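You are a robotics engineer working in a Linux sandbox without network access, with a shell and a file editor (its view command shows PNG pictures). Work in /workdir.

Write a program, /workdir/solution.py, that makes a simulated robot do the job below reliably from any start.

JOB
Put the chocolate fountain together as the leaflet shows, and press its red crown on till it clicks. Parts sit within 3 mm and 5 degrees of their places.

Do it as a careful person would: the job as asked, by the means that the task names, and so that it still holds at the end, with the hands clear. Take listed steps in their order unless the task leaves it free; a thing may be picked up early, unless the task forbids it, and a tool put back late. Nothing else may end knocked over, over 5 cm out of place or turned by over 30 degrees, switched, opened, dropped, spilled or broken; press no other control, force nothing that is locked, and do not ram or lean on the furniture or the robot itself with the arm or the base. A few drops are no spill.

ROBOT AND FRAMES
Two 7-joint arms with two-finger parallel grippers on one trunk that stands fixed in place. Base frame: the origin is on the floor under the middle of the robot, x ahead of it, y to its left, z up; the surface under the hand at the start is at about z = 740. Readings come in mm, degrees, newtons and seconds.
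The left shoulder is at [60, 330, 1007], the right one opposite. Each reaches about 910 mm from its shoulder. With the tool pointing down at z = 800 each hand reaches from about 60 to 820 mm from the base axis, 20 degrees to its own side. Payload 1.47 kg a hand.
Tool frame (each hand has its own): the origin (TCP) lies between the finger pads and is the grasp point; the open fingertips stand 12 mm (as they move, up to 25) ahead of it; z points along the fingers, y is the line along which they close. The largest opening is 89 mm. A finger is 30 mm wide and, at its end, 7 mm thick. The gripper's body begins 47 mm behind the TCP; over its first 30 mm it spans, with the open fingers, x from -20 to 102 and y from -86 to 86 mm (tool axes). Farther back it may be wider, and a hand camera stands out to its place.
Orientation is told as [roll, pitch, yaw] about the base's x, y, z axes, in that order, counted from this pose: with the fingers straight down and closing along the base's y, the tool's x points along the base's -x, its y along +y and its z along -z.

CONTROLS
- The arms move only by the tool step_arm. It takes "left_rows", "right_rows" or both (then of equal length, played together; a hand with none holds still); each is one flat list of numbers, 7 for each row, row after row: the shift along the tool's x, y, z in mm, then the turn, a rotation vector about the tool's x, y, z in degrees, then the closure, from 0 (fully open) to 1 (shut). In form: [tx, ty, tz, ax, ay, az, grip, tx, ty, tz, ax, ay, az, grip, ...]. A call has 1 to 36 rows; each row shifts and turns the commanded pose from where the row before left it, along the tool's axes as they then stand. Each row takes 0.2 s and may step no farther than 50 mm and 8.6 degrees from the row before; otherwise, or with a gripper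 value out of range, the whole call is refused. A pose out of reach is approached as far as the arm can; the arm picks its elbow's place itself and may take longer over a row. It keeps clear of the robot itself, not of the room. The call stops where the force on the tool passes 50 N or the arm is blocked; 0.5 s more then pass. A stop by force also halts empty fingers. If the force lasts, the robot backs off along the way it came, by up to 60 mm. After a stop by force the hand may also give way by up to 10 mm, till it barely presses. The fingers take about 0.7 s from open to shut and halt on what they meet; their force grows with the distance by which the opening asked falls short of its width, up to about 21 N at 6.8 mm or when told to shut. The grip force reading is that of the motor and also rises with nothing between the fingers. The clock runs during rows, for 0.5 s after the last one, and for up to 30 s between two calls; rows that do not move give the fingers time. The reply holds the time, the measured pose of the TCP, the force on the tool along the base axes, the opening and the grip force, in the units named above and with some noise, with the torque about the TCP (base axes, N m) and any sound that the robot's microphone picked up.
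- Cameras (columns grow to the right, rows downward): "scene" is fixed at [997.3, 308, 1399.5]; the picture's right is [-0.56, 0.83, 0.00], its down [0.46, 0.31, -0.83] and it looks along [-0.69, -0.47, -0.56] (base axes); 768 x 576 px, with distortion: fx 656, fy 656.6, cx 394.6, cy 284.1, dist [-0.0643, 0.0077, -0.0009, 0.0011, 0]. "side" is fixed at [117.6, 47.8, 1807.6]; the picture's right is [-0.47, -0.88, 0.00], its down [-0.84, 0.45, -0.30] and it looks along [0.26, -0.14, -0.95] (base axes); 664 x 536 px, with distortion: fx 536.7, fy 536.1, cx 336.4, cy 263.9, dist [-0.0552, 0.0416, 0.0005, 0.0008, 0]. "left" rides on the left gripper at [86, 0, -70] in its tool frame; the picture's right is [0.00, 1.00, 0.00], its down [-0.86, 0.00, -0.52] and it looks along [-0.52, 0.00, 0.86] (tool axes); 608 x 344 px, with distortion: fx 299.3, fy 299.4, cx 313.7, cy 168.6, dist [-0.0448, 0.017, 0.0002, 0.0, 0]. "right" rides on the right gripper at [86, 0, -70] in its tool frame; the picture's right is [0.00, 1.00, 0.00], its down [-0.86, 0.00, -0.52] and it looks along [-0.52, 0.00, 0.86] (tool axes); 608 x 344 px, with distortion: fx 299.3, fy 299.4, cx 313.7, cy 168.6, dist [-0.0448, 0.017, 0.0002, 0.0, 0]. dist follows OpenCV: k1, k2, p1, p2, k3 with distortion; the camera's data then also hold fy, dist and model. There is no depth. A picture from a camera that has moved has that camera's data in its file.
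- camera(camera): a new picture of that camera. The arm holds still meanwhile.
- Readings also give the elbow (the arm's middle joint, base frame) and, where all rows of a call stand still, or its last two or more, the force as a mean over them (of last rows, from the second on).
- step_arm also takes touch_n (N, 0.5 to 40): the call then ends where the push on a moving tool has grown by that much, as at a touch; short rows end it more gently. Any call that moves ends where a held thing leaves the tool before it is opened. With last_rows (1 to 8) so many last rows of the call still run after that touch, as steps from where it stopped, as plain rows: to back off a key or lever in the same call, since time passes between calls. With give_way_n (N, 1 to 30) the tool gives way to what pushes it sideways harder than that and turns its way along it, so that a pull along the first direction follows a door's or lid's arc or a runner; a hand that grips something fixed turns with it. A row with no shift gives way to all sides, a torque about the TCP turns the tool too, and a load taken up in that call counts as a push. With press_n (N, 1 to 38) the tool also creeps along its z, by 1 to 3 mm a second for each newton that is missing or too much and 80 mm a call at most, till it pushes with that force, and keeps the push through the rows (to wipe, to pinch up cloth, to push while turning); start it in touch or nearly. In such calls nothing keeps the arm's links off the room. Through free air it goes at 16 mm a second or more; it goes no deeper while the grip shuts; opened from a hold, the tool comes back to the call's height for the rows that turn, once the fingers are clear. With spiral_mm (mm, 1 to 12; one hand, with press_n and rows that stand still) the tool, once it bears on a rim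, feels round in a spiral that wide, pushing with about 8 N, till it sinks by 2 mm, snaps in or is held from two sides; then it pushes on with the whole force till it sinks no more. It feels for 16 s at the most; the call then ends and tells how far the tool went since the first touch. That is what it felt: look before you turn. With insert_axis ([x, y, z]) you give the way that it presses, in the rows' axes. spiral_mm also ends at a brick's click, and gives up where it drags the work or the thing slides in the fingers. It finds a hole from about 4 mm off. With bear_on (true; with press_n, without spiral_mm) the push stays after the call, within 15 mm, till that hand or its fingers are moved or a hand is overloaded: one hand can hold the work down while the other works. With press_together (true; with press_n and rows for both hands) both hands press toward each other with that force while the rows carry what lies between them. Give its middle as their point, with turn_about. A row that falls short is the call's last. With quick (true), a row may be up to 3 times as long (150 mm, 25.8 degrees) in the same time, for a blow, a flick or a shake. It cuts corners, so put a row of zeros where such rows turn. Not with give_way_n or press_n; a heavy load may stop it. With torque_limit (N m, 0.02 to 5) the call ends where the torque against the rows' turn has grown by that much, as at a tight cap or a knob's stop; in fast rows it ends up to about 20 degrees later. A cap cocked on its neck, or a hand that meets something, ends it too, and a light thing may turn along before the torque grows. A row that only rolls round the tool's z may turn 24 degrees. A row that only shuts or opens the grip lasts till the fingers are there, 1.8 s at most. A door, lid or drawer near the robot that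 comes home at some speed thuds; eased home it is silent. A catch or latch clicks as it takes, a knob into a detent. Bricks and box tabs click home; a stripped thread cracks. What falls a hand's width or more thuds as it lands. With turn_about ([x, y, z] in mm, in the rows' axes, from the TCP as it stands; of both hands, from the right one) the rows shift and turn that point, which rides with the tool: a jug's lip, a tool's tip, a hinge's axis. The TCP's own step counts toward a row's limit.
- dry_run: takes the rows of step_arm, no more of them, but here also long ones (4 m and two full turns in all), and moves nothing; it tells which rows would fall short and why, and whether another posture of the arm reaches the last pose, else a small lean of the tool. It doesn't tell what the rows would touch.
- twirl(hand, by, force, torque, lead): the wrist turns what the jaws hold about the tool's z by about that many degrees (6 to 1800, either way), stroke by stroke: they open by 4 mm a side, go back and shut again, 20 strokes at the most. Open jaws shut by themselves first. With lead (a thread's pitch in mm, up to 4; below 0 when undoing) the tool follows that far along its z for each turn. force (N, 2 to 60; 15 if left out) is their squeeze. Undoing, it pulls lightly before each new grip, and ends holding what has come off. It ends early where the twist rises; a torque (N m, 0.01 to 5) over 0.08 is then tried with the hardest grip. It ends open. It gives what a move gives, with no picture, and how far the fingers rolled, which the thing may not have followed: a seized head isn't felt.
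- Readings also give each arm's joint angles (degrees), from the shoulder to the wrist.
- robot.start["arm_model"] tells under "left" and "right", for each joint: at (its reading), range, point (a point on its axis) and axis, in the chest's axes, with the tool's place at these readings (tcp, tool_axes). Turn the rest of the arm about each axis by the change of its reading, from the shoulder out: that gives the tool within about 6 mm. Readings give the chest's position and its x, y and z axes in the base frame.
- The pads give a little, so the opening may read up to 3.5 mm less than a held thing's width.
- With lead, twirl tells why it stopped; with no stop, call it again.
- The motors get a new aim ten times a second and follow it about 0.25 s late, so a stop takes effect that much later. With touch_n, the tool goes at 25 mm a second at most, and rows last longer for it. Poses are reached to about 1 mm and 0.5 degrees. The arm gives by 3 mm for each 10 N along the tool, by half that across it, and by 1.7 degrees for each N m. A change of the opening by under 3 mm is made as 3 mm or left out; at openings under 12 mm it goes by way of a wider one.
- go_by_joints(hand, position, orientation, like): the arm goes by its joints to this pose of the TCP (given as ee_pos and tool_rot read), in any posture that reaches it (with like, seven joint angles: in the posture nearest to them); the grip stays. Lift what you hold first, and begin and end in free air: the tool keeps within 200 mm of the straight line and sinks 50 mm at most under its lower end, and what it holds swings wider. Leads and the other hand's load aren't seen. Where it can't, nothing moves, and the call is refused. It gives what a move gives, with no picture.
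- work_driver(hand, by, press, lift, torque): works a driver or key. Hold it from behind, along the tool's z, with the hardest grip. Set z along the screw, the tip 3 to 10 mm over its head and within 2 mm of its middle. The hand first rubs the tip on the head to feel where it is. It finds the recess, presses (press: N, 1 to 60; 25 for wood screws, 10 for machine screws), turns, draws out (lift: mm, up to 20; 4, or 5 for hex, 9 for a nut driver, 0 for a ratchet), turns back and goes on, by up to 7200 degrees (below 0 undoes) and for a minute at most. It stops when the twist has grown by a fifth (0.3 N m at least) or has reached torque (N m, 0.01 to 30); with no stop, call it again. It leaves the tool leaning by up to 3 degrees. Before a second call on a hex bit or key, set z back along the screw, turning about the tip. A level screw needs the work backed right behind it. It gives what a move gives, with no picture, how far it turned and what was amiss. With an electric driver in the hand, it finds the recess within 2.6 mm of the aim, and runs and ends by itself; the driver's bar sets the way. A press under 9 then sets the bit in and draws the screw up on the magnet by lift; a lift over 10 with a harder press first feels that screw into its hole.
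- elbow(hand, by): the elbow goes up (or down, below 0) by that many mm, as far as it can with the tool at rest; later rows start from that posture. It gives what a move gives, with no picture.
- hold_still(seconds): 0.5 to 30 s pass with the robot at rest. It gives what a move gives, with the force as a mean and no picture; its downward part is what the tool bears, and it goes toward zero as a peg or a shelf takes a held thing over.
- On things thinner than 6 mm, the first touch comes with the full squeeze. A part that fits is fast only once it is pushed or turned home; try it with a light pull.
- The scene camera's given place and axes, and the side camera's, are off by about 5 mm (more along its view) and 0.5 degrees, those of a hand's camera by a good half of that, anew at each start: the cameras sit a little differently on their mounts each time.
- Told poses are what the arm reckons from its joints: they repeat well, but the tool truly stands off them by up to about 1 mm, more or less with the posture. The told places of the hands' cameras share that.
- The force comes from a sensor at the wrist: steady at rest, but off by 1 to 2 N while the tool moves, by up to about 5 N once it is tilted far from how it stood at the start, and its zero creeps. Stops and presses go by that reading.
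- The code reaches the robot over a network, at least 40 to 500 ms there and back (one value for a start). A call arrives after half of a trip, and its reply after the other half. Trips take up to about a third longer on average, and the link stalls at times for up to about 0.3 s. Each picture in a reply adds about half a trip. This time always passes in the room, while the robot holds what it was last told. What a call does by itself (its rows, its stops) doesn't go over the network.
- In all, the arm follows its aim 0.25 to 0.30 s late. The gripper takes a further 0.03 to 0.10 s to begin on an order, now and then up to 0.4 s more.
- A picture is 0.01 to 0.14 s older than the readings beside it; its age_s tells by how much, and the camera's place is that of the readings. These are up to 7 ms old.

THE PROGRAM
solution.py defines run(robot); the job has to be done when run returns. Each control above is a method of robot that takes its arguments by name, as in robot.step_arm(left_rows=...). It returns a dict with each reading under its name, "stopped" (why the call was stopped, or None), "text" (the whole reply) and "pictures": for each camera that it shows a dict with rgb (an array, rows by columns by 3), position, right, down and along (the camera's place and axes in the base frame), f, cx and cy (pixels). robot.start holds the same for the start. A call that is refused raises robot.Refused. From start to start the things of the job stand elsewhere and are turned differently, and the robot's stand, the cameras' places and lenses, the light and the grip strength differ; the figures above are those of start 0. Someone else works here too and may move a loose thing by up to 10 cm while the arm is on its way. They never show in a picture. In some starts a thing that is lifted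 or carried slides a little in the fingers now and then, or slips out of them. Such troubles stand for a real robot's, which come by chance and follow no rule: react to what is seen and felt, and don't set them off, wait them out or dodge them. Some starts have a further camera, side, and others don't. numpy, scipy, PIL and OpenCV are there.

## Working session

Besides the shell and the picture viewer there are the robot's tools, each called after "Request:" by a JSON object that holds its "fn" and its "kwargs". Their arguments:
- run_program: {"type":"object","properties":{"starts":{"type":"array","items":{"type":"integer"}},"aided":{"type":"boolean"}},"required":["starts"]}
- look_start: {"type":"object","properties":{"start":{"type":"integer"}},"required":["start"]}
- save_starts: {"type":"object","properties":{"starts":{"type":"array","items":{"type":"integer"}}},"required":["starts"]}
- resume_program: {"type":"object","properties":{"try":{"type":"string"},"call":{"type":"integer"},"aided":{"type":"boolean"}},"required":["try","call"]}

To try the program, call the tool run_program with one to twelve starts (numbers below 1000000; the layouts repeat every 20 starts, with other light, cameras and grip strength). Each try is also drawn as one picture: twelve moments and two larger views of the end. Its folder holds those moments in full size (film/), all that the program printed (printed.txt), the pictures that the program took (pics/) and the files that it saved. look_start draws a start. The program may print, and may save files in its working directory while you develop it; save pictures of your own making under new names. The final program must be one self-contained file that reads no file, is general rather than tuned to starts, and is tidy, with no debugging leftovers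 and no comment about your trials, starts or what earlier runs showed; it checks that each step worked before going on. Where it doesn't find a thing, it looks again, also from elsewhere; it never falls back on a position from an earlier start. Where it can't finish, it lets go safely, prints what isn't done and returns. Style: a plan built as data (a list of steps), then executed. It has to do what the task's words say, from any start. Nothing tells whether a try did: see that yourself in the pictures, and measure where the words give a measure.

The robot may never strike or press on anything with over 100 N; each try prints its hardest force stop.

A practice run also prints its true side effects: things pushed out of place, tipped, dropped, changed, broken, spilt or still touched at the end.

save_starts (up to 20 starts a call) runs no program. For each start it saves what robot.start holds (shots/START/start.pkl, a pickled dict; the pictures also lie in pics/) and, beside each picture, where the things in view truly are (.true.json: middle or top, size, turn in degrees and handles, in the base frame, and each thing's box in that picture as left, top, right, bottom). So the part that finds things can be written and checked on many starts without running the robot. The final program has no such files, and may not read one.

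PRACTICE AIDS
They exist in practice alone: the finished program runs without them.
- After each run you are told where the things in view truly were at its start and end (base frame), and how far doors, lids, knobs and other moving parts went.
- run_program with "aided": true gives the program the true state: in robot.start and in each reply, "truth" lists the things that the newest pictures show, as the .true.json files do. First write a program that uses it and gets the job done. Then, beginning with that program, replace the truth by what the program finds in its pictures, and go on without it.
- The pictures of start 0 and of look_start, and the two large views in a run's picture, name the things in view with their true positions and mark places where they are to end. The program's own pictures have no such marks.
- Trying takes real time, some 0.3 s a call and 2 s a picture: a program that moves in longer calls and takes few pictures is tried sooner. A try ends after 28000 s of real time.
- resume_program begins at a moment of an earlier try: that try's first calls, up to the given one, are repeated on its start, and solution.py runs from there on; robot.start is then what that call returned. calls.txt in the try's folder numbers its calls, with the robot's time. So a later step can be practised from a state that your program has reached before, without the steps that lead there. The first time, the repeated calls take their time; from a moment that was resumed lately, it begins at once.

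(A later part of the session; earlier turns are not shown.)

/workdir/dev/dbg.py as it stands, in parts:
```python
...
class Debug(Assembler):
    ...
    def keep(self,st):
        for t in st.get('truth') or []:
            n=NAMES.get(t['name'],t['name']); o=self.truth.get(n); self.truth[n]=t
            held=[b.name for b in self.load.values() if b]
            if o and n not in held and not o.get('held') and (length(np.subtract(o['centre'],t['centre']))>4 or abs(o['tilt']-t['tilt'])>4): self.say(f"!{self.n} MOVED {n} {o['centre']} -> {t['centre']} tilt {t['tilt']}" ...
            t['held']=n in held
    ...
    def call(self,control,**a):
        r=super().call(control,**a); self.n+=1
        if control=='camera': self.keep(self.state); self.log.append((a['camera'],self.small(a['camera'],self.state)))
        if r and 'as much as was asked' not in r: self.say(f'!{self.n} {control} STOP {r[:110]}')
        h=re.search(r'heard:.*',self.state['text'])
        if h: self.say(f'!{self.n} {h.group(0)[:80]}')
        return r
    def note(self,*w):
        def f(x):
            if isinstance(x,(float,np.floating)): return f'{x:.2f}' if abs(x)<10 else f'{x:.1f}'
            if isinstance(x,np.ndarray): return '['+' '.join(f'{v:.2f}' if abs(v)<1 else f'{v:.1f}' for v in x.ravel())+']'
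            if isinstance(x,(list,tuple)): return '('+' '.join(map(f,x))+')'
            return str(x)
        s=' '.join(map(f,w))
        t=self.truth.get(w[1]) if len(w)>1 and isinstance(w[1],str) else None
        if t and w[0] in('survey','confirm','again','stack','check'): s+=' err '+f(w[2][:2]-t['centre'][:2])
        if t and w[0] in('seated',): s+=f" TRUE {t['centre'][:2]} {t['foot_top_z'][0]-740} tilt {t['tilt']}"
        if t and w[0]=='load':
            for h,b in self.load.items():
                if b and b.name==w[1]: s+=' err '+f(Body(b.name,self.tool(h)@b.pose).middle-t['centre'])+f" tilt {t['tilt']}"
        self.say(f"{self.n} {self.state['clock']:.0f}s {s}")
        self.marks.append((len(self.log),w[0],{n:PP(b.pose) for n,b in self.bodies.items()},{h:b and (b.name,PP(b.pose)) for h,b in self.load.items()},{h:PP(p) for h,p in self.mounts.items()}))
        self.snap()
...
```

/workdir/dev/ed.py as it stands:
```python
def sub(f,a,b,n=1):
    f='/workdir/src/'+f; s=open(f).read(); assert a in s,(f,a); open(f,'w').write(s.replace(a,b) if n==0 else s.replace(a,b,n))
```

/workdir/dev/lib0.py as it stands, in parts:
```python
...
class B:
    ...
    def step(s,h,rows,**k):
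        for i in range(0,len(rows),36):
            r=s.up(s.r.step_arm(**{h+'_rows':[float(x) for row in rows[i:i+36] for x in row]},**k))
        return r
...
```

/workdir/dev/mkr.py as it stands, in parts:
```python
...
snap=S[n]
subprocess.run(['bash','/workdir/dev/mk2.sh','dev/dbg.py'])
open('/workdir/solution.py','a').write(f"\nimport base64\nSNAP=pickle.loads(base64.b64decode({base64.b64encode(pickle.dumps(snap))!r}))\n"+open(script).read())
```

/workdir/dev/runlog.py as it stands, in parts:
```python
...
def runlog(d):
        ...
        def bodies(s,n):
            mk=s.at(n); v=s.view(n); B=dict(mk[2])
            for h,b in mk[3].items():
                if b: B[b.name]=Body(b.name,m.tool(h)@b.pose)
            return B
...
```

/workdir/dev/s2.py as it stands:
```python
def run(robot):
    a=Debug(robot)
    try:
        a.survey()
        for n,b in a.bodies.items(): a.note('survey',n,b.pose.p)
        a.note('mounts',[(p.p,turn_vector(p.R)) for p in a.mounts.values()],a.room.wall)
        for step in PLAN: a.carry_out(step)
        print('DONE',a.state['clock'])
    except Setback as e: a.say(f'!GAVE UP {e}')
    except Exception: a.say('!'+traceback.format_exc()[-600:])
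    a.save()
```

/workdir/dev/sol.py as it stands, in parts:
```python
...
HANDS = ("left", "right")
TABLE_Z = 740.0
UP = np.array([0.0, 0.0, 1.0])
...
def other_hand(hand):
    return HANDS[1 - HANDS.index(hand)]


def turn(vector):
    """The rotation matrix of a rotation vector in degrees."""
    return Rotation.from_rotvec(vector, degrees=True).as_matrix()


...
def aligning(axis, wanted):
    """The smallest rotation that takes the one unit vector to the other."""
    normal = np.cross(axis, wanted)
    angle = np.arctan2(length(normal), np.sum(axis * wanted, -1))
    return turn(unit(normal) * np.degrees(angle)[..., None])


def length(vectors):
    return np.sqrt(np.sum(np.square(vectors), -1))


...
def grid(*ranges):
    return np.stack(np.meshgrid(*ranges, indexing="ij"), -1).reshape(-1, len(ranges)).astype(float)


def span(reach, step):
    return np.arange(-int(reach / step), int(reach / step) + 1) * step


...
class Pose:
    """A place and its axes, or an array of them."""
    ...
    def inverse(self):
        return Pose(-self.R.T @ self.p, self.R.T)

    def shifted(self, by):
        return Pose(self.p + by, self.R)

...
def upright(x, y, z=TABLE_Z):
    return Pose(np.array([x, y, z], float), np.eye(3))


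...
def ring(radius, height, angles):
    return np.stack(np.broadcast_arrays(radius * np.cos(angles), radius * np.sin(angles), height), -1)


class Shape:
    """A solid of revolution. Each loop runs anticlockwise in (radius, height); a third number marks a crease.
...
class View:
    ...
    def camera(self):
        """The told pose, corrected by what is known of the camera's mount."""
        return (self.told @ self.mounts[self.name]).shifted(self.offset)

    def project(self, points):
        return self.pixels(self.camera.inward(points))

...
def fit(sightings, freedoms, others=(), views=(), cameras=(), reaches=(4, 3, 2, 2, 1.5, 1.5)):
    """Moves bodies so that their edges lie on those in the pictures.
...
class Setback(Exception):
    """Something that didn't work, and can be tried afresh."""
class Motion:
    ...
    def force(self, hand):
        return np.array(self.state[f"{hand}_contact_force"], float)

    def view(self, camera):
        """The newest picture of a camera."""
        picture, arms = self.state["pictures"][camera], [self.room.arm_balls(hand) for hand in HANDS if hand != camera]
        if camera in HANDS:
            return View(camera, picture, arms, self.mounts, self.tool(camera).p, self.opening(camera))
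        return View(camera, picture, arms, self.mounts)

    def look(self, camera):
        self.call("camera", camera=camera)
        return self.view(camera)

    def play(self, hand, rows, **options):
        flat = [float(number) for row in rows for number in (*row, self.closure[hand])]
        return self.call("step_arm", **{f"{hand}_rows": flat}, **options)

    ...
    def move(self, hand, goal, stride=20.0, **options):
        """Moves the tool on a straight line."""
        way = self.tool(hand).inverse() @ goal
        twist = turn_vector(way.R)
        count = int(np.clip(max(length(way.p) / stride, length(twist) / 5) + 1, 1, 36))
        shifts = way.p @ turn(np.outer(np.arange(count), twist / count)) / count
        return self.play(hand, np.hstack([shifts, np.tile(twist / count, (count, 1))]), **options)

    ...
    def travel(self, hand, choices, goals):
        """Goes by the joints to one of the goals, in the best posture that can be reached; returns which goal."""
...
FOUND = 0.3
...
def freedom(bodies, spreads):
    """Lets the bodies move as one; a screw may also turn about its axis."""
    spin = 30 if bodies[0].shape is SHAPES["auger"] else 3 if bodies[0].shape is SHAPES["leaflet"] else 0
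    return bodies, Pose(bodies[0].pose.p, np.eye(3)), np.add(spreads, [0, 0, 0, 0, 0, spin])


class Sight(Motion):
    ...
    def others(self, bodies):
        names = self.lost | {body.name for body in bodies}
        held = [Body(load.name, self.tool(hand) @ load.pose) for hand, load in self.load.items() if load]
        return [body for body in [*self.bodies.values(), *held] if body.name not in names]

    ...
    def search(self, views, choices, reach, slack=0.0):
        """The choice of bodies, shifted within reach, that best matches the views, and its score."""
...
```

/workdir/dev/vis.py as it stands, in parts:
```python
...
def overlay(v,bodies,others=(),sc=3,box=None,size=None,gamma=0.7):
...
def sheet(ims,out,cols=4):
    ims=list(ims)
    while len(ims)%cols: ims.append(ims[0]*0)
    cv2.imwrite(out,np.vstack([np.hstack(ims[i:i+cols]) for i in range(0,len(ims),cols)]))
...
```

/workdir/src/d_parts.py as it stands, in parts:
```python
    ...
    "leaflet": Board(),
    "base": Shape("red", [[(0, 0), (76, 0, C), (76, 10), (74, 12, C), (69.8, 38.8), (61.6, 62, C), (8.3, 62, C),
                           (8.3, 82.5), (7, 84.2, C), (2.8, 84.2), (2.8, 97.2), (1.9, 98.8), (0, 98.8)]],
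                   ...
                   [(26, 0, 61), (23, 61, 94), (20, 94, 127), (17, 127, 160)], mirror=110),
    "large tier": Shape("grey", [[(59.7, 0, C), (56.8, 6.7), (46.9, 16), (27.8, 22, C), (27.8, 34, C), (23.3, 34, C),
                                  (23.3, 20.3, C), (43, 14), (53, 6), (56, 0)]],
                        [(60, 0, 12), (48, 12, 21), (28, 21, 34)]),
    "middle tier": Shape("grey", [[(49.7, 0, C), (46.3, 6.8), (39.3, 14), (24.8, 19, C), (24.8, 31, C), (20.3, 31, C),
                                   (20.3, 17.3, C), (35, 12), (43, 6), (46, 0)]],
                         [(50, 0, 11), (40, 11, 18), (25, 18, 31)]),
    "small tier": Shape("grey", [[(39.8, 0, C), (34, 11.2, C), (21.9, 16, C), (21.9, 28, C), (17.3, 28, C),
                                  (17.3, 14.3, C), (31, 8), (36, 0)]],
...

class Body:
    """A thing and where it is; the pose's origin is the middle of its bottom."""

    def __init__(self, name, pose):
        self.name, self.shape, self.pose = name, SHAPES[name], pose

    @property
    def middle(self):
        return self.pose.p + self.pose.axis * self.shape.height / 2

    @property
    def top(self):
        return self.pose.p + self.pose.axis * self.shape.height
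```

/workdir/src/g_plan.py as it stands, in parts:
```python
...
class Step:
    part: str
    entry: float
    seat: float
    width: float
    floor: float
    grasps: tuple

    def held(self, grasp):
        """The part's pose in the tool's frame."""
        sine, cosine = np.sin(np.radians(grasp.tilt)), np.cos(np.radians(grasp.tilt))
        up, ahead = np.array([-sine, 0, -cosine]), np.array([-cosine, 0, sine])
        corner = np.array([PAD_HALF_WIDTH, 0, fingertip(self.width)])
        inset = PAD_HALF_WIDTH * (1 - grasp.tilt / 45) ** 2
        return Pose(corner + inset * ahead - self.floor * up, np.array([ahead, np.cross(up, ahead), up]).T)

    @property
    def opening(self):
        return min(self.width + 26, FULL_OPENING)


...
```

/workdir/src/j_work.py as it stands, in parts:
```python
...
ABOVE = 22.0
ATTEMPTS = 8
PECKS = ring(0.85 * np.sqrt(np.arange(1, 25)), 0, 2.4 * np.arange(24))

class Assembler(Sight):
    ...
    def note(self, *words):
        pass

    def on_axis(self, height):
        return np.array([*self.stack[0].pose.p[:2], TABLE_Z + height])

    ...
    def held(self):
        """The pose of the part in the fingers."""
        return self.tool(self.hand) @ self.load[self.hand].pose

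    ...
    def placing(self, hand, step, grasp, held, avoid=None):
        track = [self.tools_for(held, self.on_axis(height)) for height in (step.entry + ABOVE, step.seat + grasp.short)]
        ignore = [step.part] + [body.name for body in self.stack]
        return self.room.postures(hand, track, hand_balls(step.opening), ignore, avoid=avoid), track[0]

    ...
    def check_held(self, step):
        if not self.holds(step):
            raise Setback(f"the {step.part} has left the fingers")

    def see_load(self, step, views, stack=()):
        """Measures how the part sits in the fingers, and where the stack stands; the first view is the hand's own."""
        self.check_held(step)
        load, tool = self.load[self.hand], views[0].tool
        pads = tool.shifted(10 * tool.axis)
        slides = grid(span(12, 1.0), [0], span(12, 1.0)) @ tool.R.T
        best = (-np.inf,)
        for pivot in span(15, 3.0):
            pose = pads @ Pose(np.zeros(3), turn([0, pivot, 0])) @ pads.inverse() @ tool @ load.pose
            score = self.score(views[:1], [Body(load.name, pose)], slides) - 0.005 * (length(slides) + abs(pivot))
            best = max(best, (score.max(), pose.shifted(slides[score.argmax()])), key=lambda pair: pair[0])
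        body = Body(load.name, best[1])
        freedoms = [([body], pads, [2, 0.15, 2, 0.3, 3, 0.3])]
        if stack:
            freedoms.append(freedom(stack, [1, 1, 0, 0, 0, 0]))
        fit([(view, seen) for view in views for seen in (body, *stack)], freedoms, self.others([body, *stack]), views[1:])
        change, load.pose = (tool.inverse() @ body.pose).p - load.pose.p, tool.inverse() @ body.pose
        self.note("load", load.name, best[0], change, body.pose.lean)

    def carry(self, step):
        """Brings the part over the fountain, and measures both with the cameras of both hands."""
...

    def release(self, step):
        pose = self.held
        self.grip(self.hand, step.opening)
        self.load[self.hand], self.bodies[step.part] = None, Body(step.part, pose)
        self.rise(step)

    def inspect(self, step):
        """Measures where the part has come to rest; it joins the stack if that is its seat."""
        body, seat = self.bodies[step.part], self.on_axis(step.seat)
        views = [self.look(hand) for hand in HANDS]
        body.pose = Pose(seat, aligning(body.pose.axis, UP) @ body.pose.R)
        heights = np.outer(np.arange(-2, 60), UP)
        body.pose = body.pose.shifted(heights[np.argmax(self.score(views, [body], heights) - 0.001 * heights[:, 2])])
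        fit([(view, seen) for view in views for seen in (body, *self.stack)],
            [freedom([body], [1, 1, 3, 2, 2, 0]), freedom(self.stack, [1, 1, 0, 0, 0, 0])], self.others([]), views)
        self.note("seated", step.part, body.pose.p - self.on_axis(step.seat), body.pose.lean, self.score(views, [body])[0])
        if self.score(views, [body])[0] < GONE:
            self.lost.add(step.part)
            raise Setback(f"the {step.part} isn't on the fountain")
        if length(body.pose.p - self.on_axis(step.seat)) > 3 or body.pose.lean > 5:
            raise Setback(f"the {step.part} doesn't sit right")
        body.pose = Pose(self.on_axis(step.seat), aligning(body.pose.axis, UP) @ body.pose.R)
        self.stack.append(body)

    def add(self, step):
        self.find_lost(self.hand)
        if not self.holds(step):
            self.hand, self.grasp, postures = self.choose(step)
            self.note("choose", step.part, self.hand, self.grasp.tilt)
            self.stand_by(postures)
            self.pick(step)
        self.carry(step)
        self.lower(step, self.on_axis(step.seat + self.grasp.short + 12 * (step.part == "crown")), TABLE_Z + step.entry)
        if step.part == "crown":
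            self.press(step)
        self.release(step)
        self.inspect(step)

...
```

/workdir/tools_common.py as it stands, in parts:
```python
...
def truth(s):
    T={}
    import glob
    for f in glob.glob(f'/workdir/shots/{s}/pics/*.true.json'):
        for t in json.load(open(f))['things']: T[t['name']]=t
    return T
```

View /tmp/o.png

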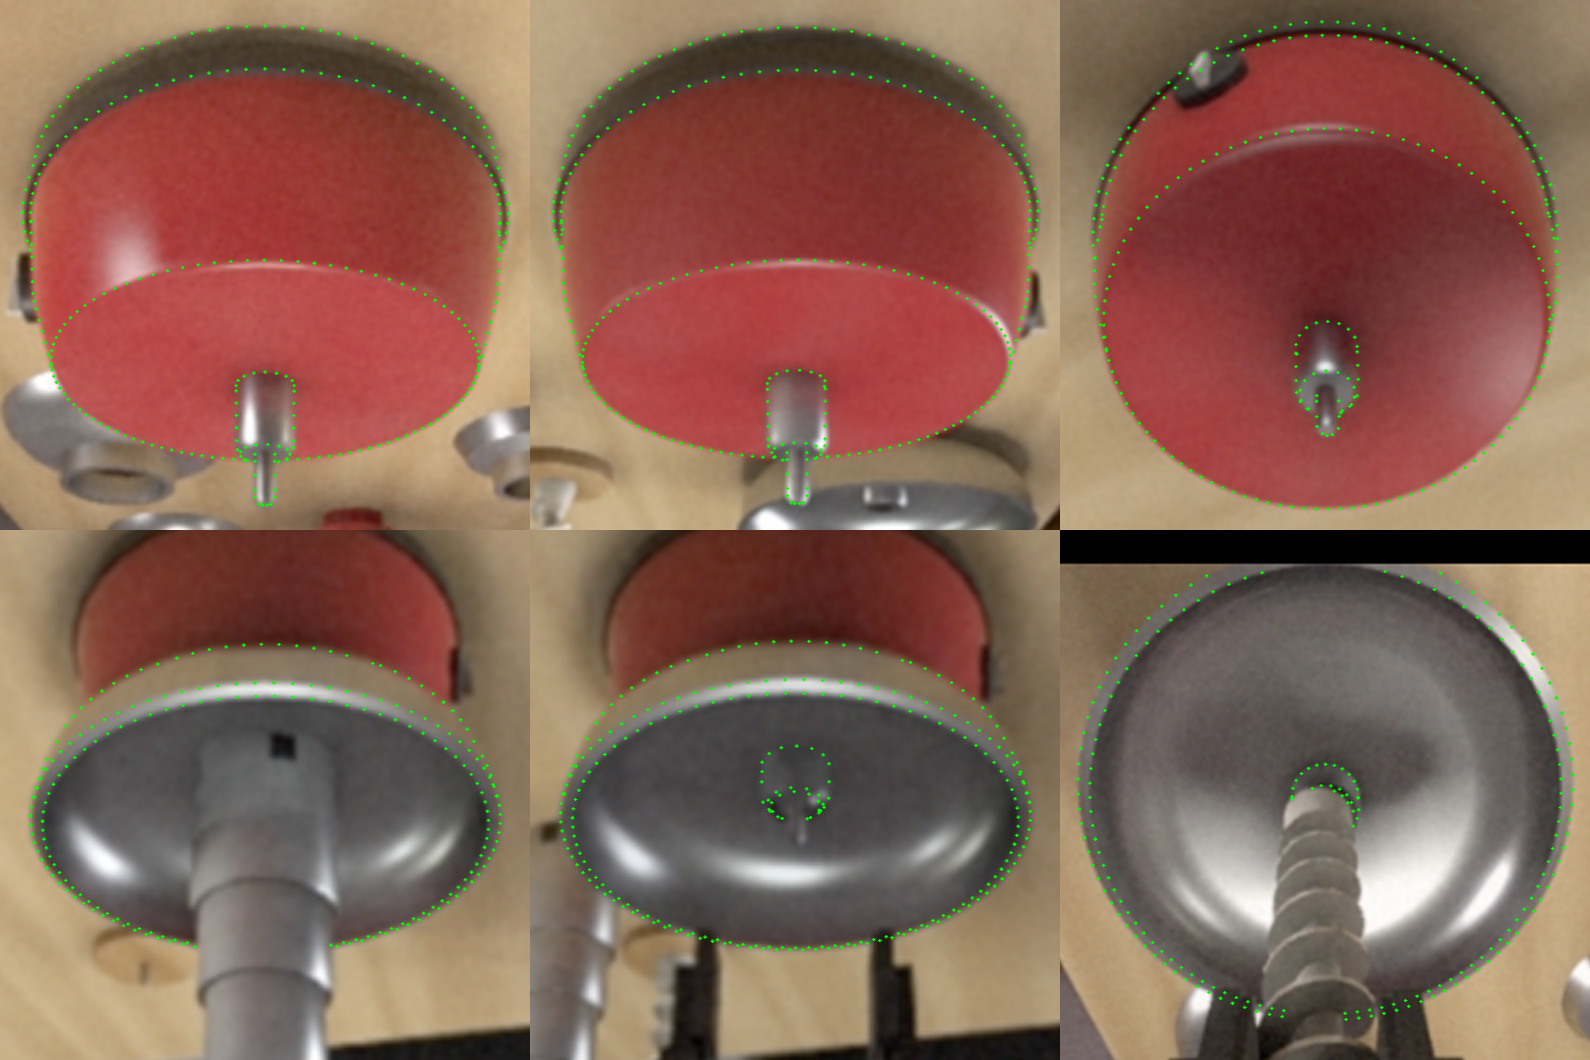

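```bash
cd /workdir; python - <<'E'
import sys; sys.path.insert(0,'/workdir/dev')
s=open('src/d_parts.py').read()
s=s[:s.index('    "base": Shape(')]+'''    "base": Shape("red", [[(0, 0), (75.6, 0, C), (76, 13.4), (73.7, 13.5, C), (69.6, 38.8), (61.6, 61.5, C),
                           (8.4, 62, C), (8.2, 82.3), (7, 84, C), (2.8, 84), (2.8, 97), (2, 98.5), (0, 98.5)]],
                  [(88, 0, 42), (69, 42, 63), (8.4, 63, 85), (3, 85, 99)]),
    "basin": Shape("grey", [[(10.5, 0), (58, 0), (69.6, 7.5), (78.5, 16.7), (81.6, 27.4), (83, 35.6, C), (78.8, 37, C),
                             (78.2, 26.5), (73, 14), (57, 3.7), (12.4, 3.7, C), (12.3, 18), (10.3, 21, C), (9.1, 21, C),
                             (9.1, 1.3)]],
                   [(74, 0, 10), (84, 10, 37)]),
    "auger": Shape("any", [[(3.5, 0), (11.8, 0, C), (11.8, 4.4), (7.5, 16), (4.8, 16), (4.8, 136.5, C), (2.9, 136.5),
                            (2.9, 152), (1.5, 154), (0, 154), (0, 14), (3.5, 14)]],
                   [(12, 0, 139), (3, 139, 154)], helix=(11.7, 12, 135, 17.5)),
    "tower": Shape("grey", [[(14, 0), (25.7, 0, C), (25.6, 61.7, C), (22.7, 61.5, C), (22.6, 94, C), (19.8, 94, C),
                             (19.6, 126.2, C), (16.9, 126.2, C), (16.6, 160, C), (13.1, 160, C), (13.1, 1)]],
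                   [(26, 0, 62), (23, 62, 94), (20, 94, 127), (17, 127, 160)], mirror=110),
    "large tier": Shape("grey", [[(59.7, 0, C), (56.8, 6.6), (46.9, 16), (27.8, 22, C), (27.9, 34, C), (23.3, 34, C),
                                  (23.4, 20.2, C), (43, 14), (53, 6), (56, 0)]],
                        [(60, 0, 12), (48, 12, 21), (28, 21, 34)]),
    "middle tier": Shape("grey", [[(49.7, 0, C), (45.7, 7.2), (40.2, 13.3), (24.7, 18.7, C), (24.8, 31, C),
                                   (20.3, 31, C), (20.5, 17.1, C), (35, 12), (43, 6), (46, 0)]],
                         [(50, 0, 11), (42, 11, 18), (25, 18, 31)]),
    "small tier": Shape("grey", [[(39.8, 0, C), (34, 11.1, C), (21.9, 16.1, C), (21.9, 28, C), (17.3, 28, C),
                                  (17.5, 14.1, C), (31, 8), (36, 0)]],
                        [(40, 0, 12), (22, 12, 28)]),
    "crown": Shape("red", [[(18, 0), (19.6, 0, C), (19.8, 9.9, C), (27.4, 12.7, C), (27.4, 29.7, C), (25.4, 30, C),
                            (24.9, 16, C), (13.1, 16, C), (13.1, 12), (17.2, 12), (17.2, 1)]],
                   [(20, 0, 10), (28, 10, 30)]),
    "guide": Shape("grey", [[(20, 0, C), (24, 0, C), (24.1, 3, C), (19.8, 3, C)],
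                            [(4, 0), (7.5, 0), (7.5, 30.3), (5.9, 32.6, C), (0, 32.6), (0, 20), (4, 20)]],
                   [(24, 0, 4), (8, 4, 33)]),
    "peg": Shape("any", [[(0, 0), (31.8, 0, C), (31.8, 9, C), (0, 9)]], [(32, 0, 10), (3, 10, 24)]),
'''+s[s.index('}\n\n\nclass Body'):]
open('src/d_parts.py','w').write(s)
from ed import sub
sub('g_plan.py','''    part: str
''','''    part: str
    onto: str
''')
for a,b in (('basin','base'),('auger','base'),('tower','basin'),('large tier','tower'),('middle tier','tower'),('small tier','tower'),('crown','tower'),('guide','crown')):
    sub('g_plan.py',f'Step("{a}", ',f'Step("{a}", "{b}", ')
s=open('src/j_work.py').read()
a=s.index('    def see_load('); b=s.index('    def release(')
s=s[:a]+'''    def look_around(self):
        """Pictures from the working hand and, from two sides, of the fountain."""
        return [self.look(camera) for camera in (self.hand, other_hand(self.hand), "scene")]

    def fit_with_stack(self, views, body, its_freedom, free_views):
        """Measures a part and the stack together, so that the cameras' own errors cancel."""
        for part in self.stack[1:]:
            part.pose = Pose(self.on_axis(part.pose.p[2] - TABLE_Z), part.pose.R)
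        freedoms = [its_freedom, freedom(self.stack, [2, 2, 0, 0, 0, 0])]
        freedoms += [freedom([part], [0.6, 0.6, 0, 0, 0, 0]) for part in self.stack[1:]]
        fit(list(product(views, [body, *self.stack])), freedoms, self.others([body]), free_views)

    def see_load(self, step, views):
        """Measures how the part sits in the fingers and, given more views than the hand's own, the stack."""
        self.check_held(step)
        load, tool = self.load[self.hand], views[0].tool
        pads = tool.shifted(10 * tool.axis)
        slides = grid(span(12, 1.0), [0], span(12, 1.0)) @ tool.R.T
        best = (-np.inf,)
        for pivot in span(15, 3.0):
            pose = pads @ Pose(np.zeros(3), turn([0, pivot, 0])) @ pads.inverse() @ tool @ load.pose
            score = self.score(views[:1], [Body(load.name, pose)], slides) - 0.005 * (length(slides) + abs(pivot))
            best = max(best, (score.max(), pose.shifted(slides[score.argmax()])), key=lambda pair: pair[0])
        body = Body(load.name, best[1])
        in_fingers = [body], pads, [2, 0.15, 2, 0.3, 3, 0.3]
        fit([(views[0], body)], [in_fingers], self.others([body]))
        change, load.pose = (tool.inverse() @ body.pose).p - load.pose.p, tool.inverse() @ body.pose
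        if views[1:]:
            if self.search(views[1:], [self.stack], (8, 8), 3)[1] < FOUND:
                self.lost.add("base")
                raise Setback("the fountain isn't where it was")
            self.fit_with_stack(views, body, in_fingers, views[1:])
            load.pose = tool.inverse() @ body.pose
            self.note("stack", step.onto, self.bodies[step.onto].pose.p, [view.offset for view in views[1:]])
        self.note("load", load.name, best[0], change, body.pose.lean)

    def bring(self, point, stride=3, **options):
        """Moves the held part's bottom to the point, upright."""
        R = aligning(self.held.axis, UP) @ self.tool(self.hand).R
        return self.move(self.hand, Pose(point - R @ self.load[self.hand].pose.p, R), stride, **options)

    def push(self, force, **options):
        down = self.tool(self.hand).R.T @ -UP
        return self.play(self.hand, np.zeros((2, 6)), press_n=force, insert_axis=down.tolist(), **options)

    def above(self, step, height):
        """The point at that height on the axis of the part that takes the step's part."""
        return np.array([*self.bodies[step.onto].pose.p[:2], TABLE_Z + height])

    @property
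    def height(self):
        return self.held.p[2] - TABLE_Z

    def is_down(self, step, depth):
        self.see_load(step, self.look_around())
        self.note("lower", self.held.p - self.above(step, depth), self.force(self.hand))
        return self.height < depth + 2.5

    def lower(self, step, depth):
        """Lets the part down to the depth. Where it catches, the hand feels for the way, or tries a little aside."""
        start = step.entry + 6
        for peck in PECKS:
            for _ in range(2):
                self.bring(self.above(step, start) + peck)
            stopped = None
            while not stopped and self.height > depth + 0.5:
                stopped = self.bring(self.above(step, max(self.height - 50, depth - 1.5)) + peck, touch_n=4)
                self.check_held(step)
            if self.is_down(step, depth):
                return
            if stopped and step.floor < 50 and self.held.lean < 4:
                self.note("spiral", (self.push(6, spiral_mm=4) or "")[30:90])
                if self.is_down(step, depth):
                    return
            start = self.height + 3
            self.move(self.hand, self.tool(self.hand).shifted(3 * UP))
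        raise Setback(f"the {step.part} won't go down")

'''+s[b:]
open('src/j_work.py','w').write(s)
sub('j_work.py','PECKS = ring(0.85 * np.sqrt(np.arange(1, 25)), 0, 2.4 * np.arange(24))','PECKS = ring(0.8 * np.sqrt(np.arange(16)), 0, 2.4 * np.arange(16))')
sub('j_work.py','''        views = [self.look(hand) for hand in HANDS]
''','''        views = self.look_around()
''')
sub('j_work.py','''        fit([(view, seen) for view in views for seen in (body, *self.stack)],
            [freedom([body], [1, 1, 3, 2, 2, 0]), freedom(self.stack, [1, 1, 0, 0, 0, 0])], self.others([]), views)
''','''        self.fit_with_stack(views, body, freedom([body], [2, 2, 3, 2, 2, 0]), views)
''')
sub('j_work.py','> 3 or body.pose.lean > 5','> 6 or body.pose.lean > 6')
sub('j_work.py','''        self.carry(step)
        self.lower(step, self.on_axis(step.seat + self.grasp.short + 12 * (step.part == "crown")), TABLE_Z + step.entry)
''','''        self.travel(self.hand, *self.placing(self.hand, step, self.grasp, self.load[self.hand].pose))
        self.see_load(step, self.look_around())
        self.lower(step, step.seat + self.grasp.short + 11 * (step.part == "crown"))
''')
sub('j_work.py','ATTEMPTS = 8','ATTEMPTS = 4')
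d=open('dev/dbg.py').read()
d=d.replace("if r and 'as much as was asked' not in r:","if r and 'as much as was asked' not in r and 'it sank' not in r:")
d=d.replace("if o and n not in held and","if o and n not in held and t['foot_top_z'][0]<790 and")
d=d.replace("s+=f\" TRUE {t['centre'][:2]} {t['foot_top_z'][0]-740} tilt {t['tilt']}\"","s+=f\" TRUE {f(np.subtract(t['centre'],self.truth['base']['centre'])[:2])} {t['foot_top_z'][0]-740} tilt {t['tilt']}\"")
open('dev/dbg.py','w').write(d)
E
bash dev/mk2.sh dev/dbg.py dev/s2.py; python -c "import solution"; cat > dev/n.sh <<'E'
#!/bin/bash
# notes of a run between call numbers, filtered
grep -v ' survey \| check ' /workdir/runs/$1/notes.txt | awk -v a=${2:-0} -v b=${3:-9999} '{n=$1; sub("!","",n)} n+0>=a && n+0<=b' | grep -E "${4:-.}" | cut -c1-140
E
chmod +x dev/n.sh
```

```text
(no output)
```

Request:
{"fn": "run_program", "kwargs": {"starts": [27,21,22], "aided": true}}

```text
start 27: the program ran to its end; ended at 390 s after 285 calls; force stops 0; side effects: none; picture: runs/017_start27/film.png
truly, at the start (base frame, mm): fountain base middle [424.0, -12.0, 789.0], turned -94.0 degrees; fountain basin middle [372.0, 227.0, 758.0], turned -70.0 degrees; fountain auger middle [559.0, 220.0, 827.0], turned -74.0 degrees; fountain tower middle [573.0, 105.0, 820.0], turned 92.0 degrees; large fountain tier middle [351.0, -177.0, 757.0], turned -89.0 degrees; middle fountain tier middle [360.0, -371.0, 755.0], turned -34.0 degrees; small fountain tier middle [563.0, -193.0, 754.0], turned -26.0 degrees; auger guide middle [606.0, -412.0, 756.0], turned 82.0 degrees; fountain crown middle [482.0, -329.0, 755.0], turned -9.0 degrees; drying peg middle [559.0, 220.0, 752.0], turned -74.0 degrees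; fountain leaflet middle [788.0, -167.0, 873.0], turned -96.0 degrees
truly, at the end (base frame, mm): fountain base middle [488.0, -30.0, 789.0], turned -93.0 degrees; fountain basin middle [489.0, -31.0, 821.0], turned -96.0 degrees; fountain auger middle [488.0, -31.0, 901.0], turned -110.0 degrees; fountain tower middle [488.0, -30.0, 886.0], turned 77.0 degrees; large fountain tier middle [488.0, -29.0, 865.0], turned -104.0 degrees; middle fountain tier middle [488.0, -30.0, 898.0], turned 27.0 degrees; small fountain tier middle [488.0, -30.0, 932.0], turned 3.0 degrees; auger guide middle [488.0, -31.0, 988.0], turned 121.0 degrees; fountain crown middle [488.0, -31.0, 970.0], turned 31.0 degrees; drying peg middle [559.0, 220.0, 752.0], turned -74.0 degrees; fountain leaflet middle [788.0, -167.0, 873.0], turned -96.0 degrees
!45 MOVED base [424.0, -12.0, 789.0] -> [488.0, -30.0, 789.0] tilt 0
DONE 389.1

start 21: the program ran to its end; ended at 437 s after 289 calls; force stops 0; side effects: none; picture: runs/017_start21/film.png
truly, at the start (base frame, mm): fountain base middle [513.0, -75.0, 789.0], turned 65.0 degrees; fountain basin middle [386.0, 216.0, 758.0], turned 176.0 degrees; fountain auger middle [538.0, 211.0, 827.0], turned -103.0 degrees; fountain tower middle [630.0, 110.0, 820.0], turned -27.0 degrees; large fountain tier middle [322.0, -204.0, 757.0], turned 106.0 degrees; middle fountain tier middle [376.0, -434.0, 755.0], turned 13.0 degrees; small fountain tier middle [467.0, -262.0, 754.0], turned 31.0 degrees; auger guide middle [566.0, -469.0, 756.0], turned 94.0 degrees; fountain crown middle [573.0, -351.0, 755.0], turned 11.0 degrees; drying peg middle [538.0, 211.0, 752.0], turned -103.0 degrees; fountain leaflet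 middle [747.0, -203.0, 873.0], turned -95.0 degrees
truly, at the end (base frame, mm): fountain base middle [513.0, -75.0, 789.0], turned 65.0 degrees; fountain basin middle [514.0, -75.0, 821.0], turned 146.0 degrees; fountain auger middle [514.0, -75.0, 901.0], turned -128.0 degrees; fountain tower middle [514.0, -76.0, 886.0], turned -38.0 degrees; large fountain tier middle [515.0, -76.0, 865.0], turned 91.0 degrees; middle fountain tier middle [514.0, -75.0, 898.0], turned 73.0 degrees; small fountain tier middle [514.0, -76.0, 932.0], turned 64.0 degrees; auger guide middle [514.0, -77.0, 988.0], turned 139.0 degrees; fountain crown middle [514.0, -76.0, 970.0], turned 57.0 degrees; drying peg middle [538.0, 211.0, 752.0], turned -103.0 degrees; fountain leaflet middle [747.0, -203.0, 873.0], turned -95.0 degrees
!197 MOVED small tier [467.0, -262.0, 754.0] -> [551.0, -278.0, 754.0] tilt 0
Trying again: the small tier isn't where it was.
DONE 435.9

start 22: the program ran to its end; ended at 474 s after 294 calls; force stops 0; side effects: none; picture: runs/017_start22/film.png
truly, at the start (base frame, mm): fountain base middle [432.0, -3.0, 789.0], turned 8.0 degrees; fountain basin middle [418.0, 217.0, 758.0], turned -94.0 degrees; fountain auger middle [634.0, 237.0, 827.0], turned -118.0 degrees; fountain tower middle [738.0, 177.0, 820.0], turned -46.0 degrees; large fountain tier middle [405.0, -175.0, 757.0], turned -90.0 degrees; middle fountain tier middle [379.0, -327.0, 755.0], turned -74.0 degrees; small fountain tier middle [633.0, -355.0, 754.0], turned -44.0 degrees; auger guide middle [533.0, -196.0, 756.0], turned -126.0 degrees; fountain crown middle [614.0, -221.0, 755.0], turned 98.0 degrees
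truly, at the end (base frame, mm): fountain base middle [432.0, -3.0, 789.0], turned 8.0 degrees; fountain basin middle [431.0, -3.0, 821.0], turned -125.0 degrees; fountain auger middle [431.0, -3.0, 901.0], turned -150.0 degrees; fountain tower middle [430.0, -3.0, 886.0], turned -89.0 degrees; large fountain tier middle [430.0, -2.0, 865.0], turned -89.0 degrees; middle fountain tier middle [429.0, -3.0, 898.0], turned -46.0 degrees; small fountain tier middle [430.0, -3.0, 932.0], turned -1.0 degrees; auger guide middle [430.0, -4.0, 987.0], turned -98.0 degrees; fountain crown middle [430.0, -3.0, 969.0], turned 127.0 degrees; drying peg middle [634.0, 237.0, 752.0], turned -118.0 degrees
!250 heard: snap
DONE 472.4
```

```bash
cd /workdir; for s in 27 21 22; do echo == $s; dev/n.sh 017_start$s 0 999 'lower|spiral|seated|press|heard|RECOV'; done
```

```text
== 27
72 125s lower [0.26 -0.72 0.28] [-0.10 0.00 -0.20]
77 130s seated basin [0.35 -0.86 -0.27] 0.12 0.65 TRUE [1.0 -1.0] 62.0 tilt 0
98 155s lower [-0.62 -0.41 -0.18] [-0.30 0.40 1.9]
103 160s seated auger [-0.49 -0.58 0.16] 0.15 0.32 TRUE [0.00 0.00] 84.0 tilt 0
127 194s lower [-1.3 -0.40 17.6] [-0.10 0.20 -2.2]
134 200s lower [-0.13 0.27 0.00] [0.10 -0.30 1.1]
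139 205s seated tower [-0.67 -0.19 -0.18] 0.14 0.50 TRUE [0.00 0.00] 66.0 tilt 0
165 242s lower [0.22 -0.17 0.06] [0.00 -0.80 2.0]
170 249s seated large tier [-0.60 0.89 -0.24] 0.16 0.55 TRUE [0.00 1.0] 108.0 tilt 0
193 280s lower [0.52 -0.68 -2.4] [-0.20 -0.50 -0.20]
198 286s seated middle tier [0.09 -0.84 0.18] 0.14 0.52 TRUE [0.00 -1.0] 143.0 tilt 0
220 316s lower [0.03 0.04 0.23] [-0.30 -0.40 0.60]
225 321s seated small tier [-0.21 -0.20 0.07] 0.17 0.47 TRUE [0.00 0.00] 178.0 tilt 0
247 346s lower [-1.2 0.94 1.6] [-0.50 -0.20 0.70]
248 348s press 4 226.5 [0.20 -0.30 3.4] 0
249 350s press 6 226.5 [-1.2 -0.30 5.6] 0
250 350s press 8 226.4 [-1.0 -0.20 6.7] 0
251 352s press 10 226.2 [-1.7 0.20 8.3] 0
252 352s press 12 224.4 [-1.1 0.40 7.8] 0
253 354s press 14 221.5 [-1.6 0.90 10.4] 0
259 358s seated crown [0.23 -0.62 1.7] 0.28 0.67 TRUE [0.00 0.00] 215.0 tilt 0
280 384s lower [0.89 2.8 -4.1] [0.00 -0.50 1.7]
285 389s seated guide [-0.49 -1.2 1.8] 0.31 0.41 TRUE [0.00 -1.0] 231.0 tilt 0
== 21
69 130s lower [0.08 -0.62 0.19] [0.30 -0.10 0.30]
74 135s seated basin [-0.18 -0.68 -0.17] 0.05 0.70 TRUE [0.00 0.00] 62.0 tilt 0
95 160s lower [0.31 -0.27 -0.02] [0.00 -0.20 1.0]
100 165s seated auger [0.53 -0.71 -0.13] 0.11 0.37 TRUE [1.0 0.00] 84.0 tilt 0
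124 205s lower [0.93 0.29 0.16] [0.40 -0.50 -1.0]
129 210s seated tower [1.1 -0.26 -0.08] 0.07 0.54 TRUE [1.0 0.00] 66.0 tilt 0
154 246s lower [0.63 -0.55 31.8] [-0.20 -0.10 -0.30]
155 259s spiral  it sank and bears again, or is held from two sides; the com
158 259s lower [0.41 -0.53 0.51] [-0.90 -0.20 0.60]
163 266s seated large tier [1.2 -0.41 0.67] 0.63 0.52 TRUE [2.0 -1.0] 108.0 tilt 0
186 300s lower [0.26 0.13 -1.5] [-0.20 0.30 -0.40]
191 306s seated middle tier [0.85 -0.57 0.11] 0.32 0.54 TRUE [1.0 -1.0] 143.0 tilt 0
!197 RECOVER the small tier isn't where it was
225 356s lower [0.43 -0.17 0.01] [-0.60 -0.60 5.4]
230 362s seated small tier [0.87 -0.58 -0.03] 0.21 0.57 TRUE [1.0 -1.0] 178.0 tilt 0
251 390s lower [0.71 -0.87 1.6] [-0.10 0.00 0.30]
252 393s press 4 226.5 [-1.2 0.00 5.3] 0
253 395s press 6 226.5 [0.00 -0.20 6.4] 0
254 396s press 8 226.3 [-1.7 -0.20 8.3] 0
255 397s press 10 226.3 [-0.60 0.10 10.0] 0
256 398s press 12 226.3 [-0.90 0.30 11.5] 0
257 399s press 14 226.3 [-1.2 0.20 13.1] 0
263 404s seated crown [0.55 -0.15 1.5] 1.14 0.68 TRUE [1.0 -1.0] 215.0 tilt 0
284 430s lower [1.5 2.2 -3.8] [-0.10 0.10 2.0]
289 436s seated guide [0.17 -1.0 1.7] 0.40 0.30 TRUE [1.0 -2.0] 231.0 tilt 0
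== 22
72 142s lower [0.39 -0.21 0.64] [-0.40 0.40 -1.5]
77 147s seated basin [0.49 -0.56 -0.11] 0.10 0.69 TRUE [0.00 0.00] 62.0 tilt 0
98 177s lower [0.51 0.14 1.2] [-0.70 0.50 3.3]
103 182s seated auger [0.74 0.29 0.37] 0.45 0.32 TRUE [0.00 1.0] 84.0 tilt 0
128 225s lower [-0.01 0.48 0.26] [-0.80 0.40 0.30]
133 230s seated tower [0.83 -0.36 -0.16] 0.05 0.43 TRUE [0.00 0.00] 66.0 tilt 0
159 273s lower [0.00 1.3 1.4] [0.00 -0.80 0.80]
164 280s seated large tier [1.0 1.6 -0.33] 0.52 0.47 TRUE [0.00 2.0] 108.0 tilt 0
187 314s lower [1.2 -0.19 24.4] [-0.30 -0.20 0.30]
188 324s spiral  it sank and bears again, or is held from two sides; the com
191 324s lower [0.18 -2.8 -1.9] [-0.50 0.10 0.50]
196 331s seated middle tier [0.89 -0.34 0.16] 0.42 0.51 TRUE [0.00 0.00] 143.0 tilt 0
219 366s lower [0.50 -0.41 0.55] [-0.60 -1.0 0.40]
224 372s seated small tier [0.56 0.10 0.08] 0.18 0.52 TRUE [0.00 1.0] 178.0 tilt 0
246 401s lower [0.01 -1.3 -1.6] [-0.40 -0.30 -0.30]
247 404s press 4 219.6 [0.40 -0.50 -0.30] 0
248 405s press 6 216.2 [-0.90 -0.80 3.4] 0
249 406s press 8 216.1 [-1.4 -1.6 6.9] 0
!250 heard: snap
250 407s press 10 215.2 [-1.8 -1.9 9.4] 1
256 412s seated crown [0.21 0.57 0.76] 1.75 0.56 TRUE [-2.0 0.00] 214.0 tilt 0
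278 440s lower [0.42 -8.5 20.5] [0.20 -0.80 0.10]
279 460s spiral 
282 460s lower [1.4 -0.85 7.5] [1.8 -0.60 5.6]
289 467s lower [-0.35 1.4 0.46] [-0.50 -0.50 -0.10]
294 472s seated guide [-0.31 -0.83 1.2] 2.01 0.27 TRUE [-2.0 -1.0] 230.0 tilt 0
```

```bash
cd /workdir; dev/n.sh 017_start22 257 290; dev/n.sh 017_start27 262 285 'load'; cat > /tmp/a.py <<'E'
import sys; sys.path.insert(0,'/workdir/dev')
from runlog import *
r=runlog('017_start22')
print(r.ns[-22:])
ims=[]
for n,c in r.ns[-16:]:
    if n in (267,270,271,272,276,277,278,287):
        v=r.view(n); B=r.bodies(n); g=B['guide']; u=v.project(g.middle); h=55*v.focal[0]/length(v.camera.p-g.middle)
        ims+=[overlay(v,[g],list(B.values()),size=400,box=(u[0]-h,u[1]-h,u[0]+h,u[1]+h))]
sheet(ims,'/tmp/o.png',4)
E
python /tmp/a.py
```

```text
260 418s confirm guide [533.2 -197.0 740.0] 0.59 err [0.15 -0.97]
262 423s confirm guide [533.0 -197.3 740.0] 0.53 err [-0.01 -1.3]
264 425s confirm guide [532.6 -197.9 740.0] 0.53 err [-0.42 -1.9]
264 425s at grip [-0.32 -0.38 -0.81]
265 427s closed 16.0 [-0.10 -0.70 0.40]
267 430s load guide 0.60 [-0.54 0.50 -1.4] 2.52 err [-0.56 -1.9 0.89] tilt 0
272 434s stack crown [430.5 -4.6 954.0] ([0.60 -0.84 0.24] [1.6 -1.0 1.1]) err [0.45 -1.6]
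272 434s load guide 0.44 [-0.67 -0.18 2.1] 5.96 err [-0.17 -0.47 -1.3] tilt 2
278 440s stack crown [429.9 -4.4 954.0] ([0.04 -0.14 -0.10] [0.85 -0.53 0.80]) err [-0.12 -1.4]
278 440s load guide 0.41 [7.4 -0.28 -6.4] 1.89 err [-0.21 -8.1 5.0] tilt 2
278 440s lower [0.42 -8.5 20.5] [0.20 -0.80 0.10]
279 460s spiral 
282 460s stack crown [429.8 -4.5 954.0] ([0.09 0.01 -0.21] [1.2 -0.32 1.1]) err [-0.17 -0.50]
282 460s load guide 0.40 [-7.2 0.12 -2.1] 4.26 err [-0.39 0.72 6.9] tilt 0
282 460s lower [1.4 -0.85 7.5] [1.8 -0.60 5.6]
289 467s stack crown [430.3 -4.2 954.0] ([0.37 -0.16 -0.22] [1.5 -0.47 1.2]) err [0.28 -1.2]
289 467s load guide 0.29 [-1.0 -0.16 8.7] 0.69 err [0.92 0.95 -1.0] tilt 2
289 467s lower [-0.35 1.4 0.46] [-0.50 -0.50 -0.10]
269 373s load guide 0.64 [0.10 0.45 0.55] 1.69 err [1.2 0.63 -0.96] tilt 0
274 377s load guide 0.49 [-0.11 0.17 1.2] 3.37 err [-0.64 2.1 -1.9] tilt 2
280 384s load guide 0.34 [-3.4 -0.08 5.4] 10.4 err [1.3 7.9 -6.8] tilt 5
[(254, 'right'), (255, 'left'), (256, 'scene'), (260, 'right'), (262, 'right'), (264, 'right'), (267, 'right'), (270, 'right'), (271, 'left'), (272, 'scene'), (276, 'right'), (277, 'left'), (278, 'scene'), (280, 'right'), (281, 'left'), (282, 'scene'), (287, 'right'), (288, 'left'), (289, 'scene'), (292, 'right'), (293, 'left'), (294, 'scene')]
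```

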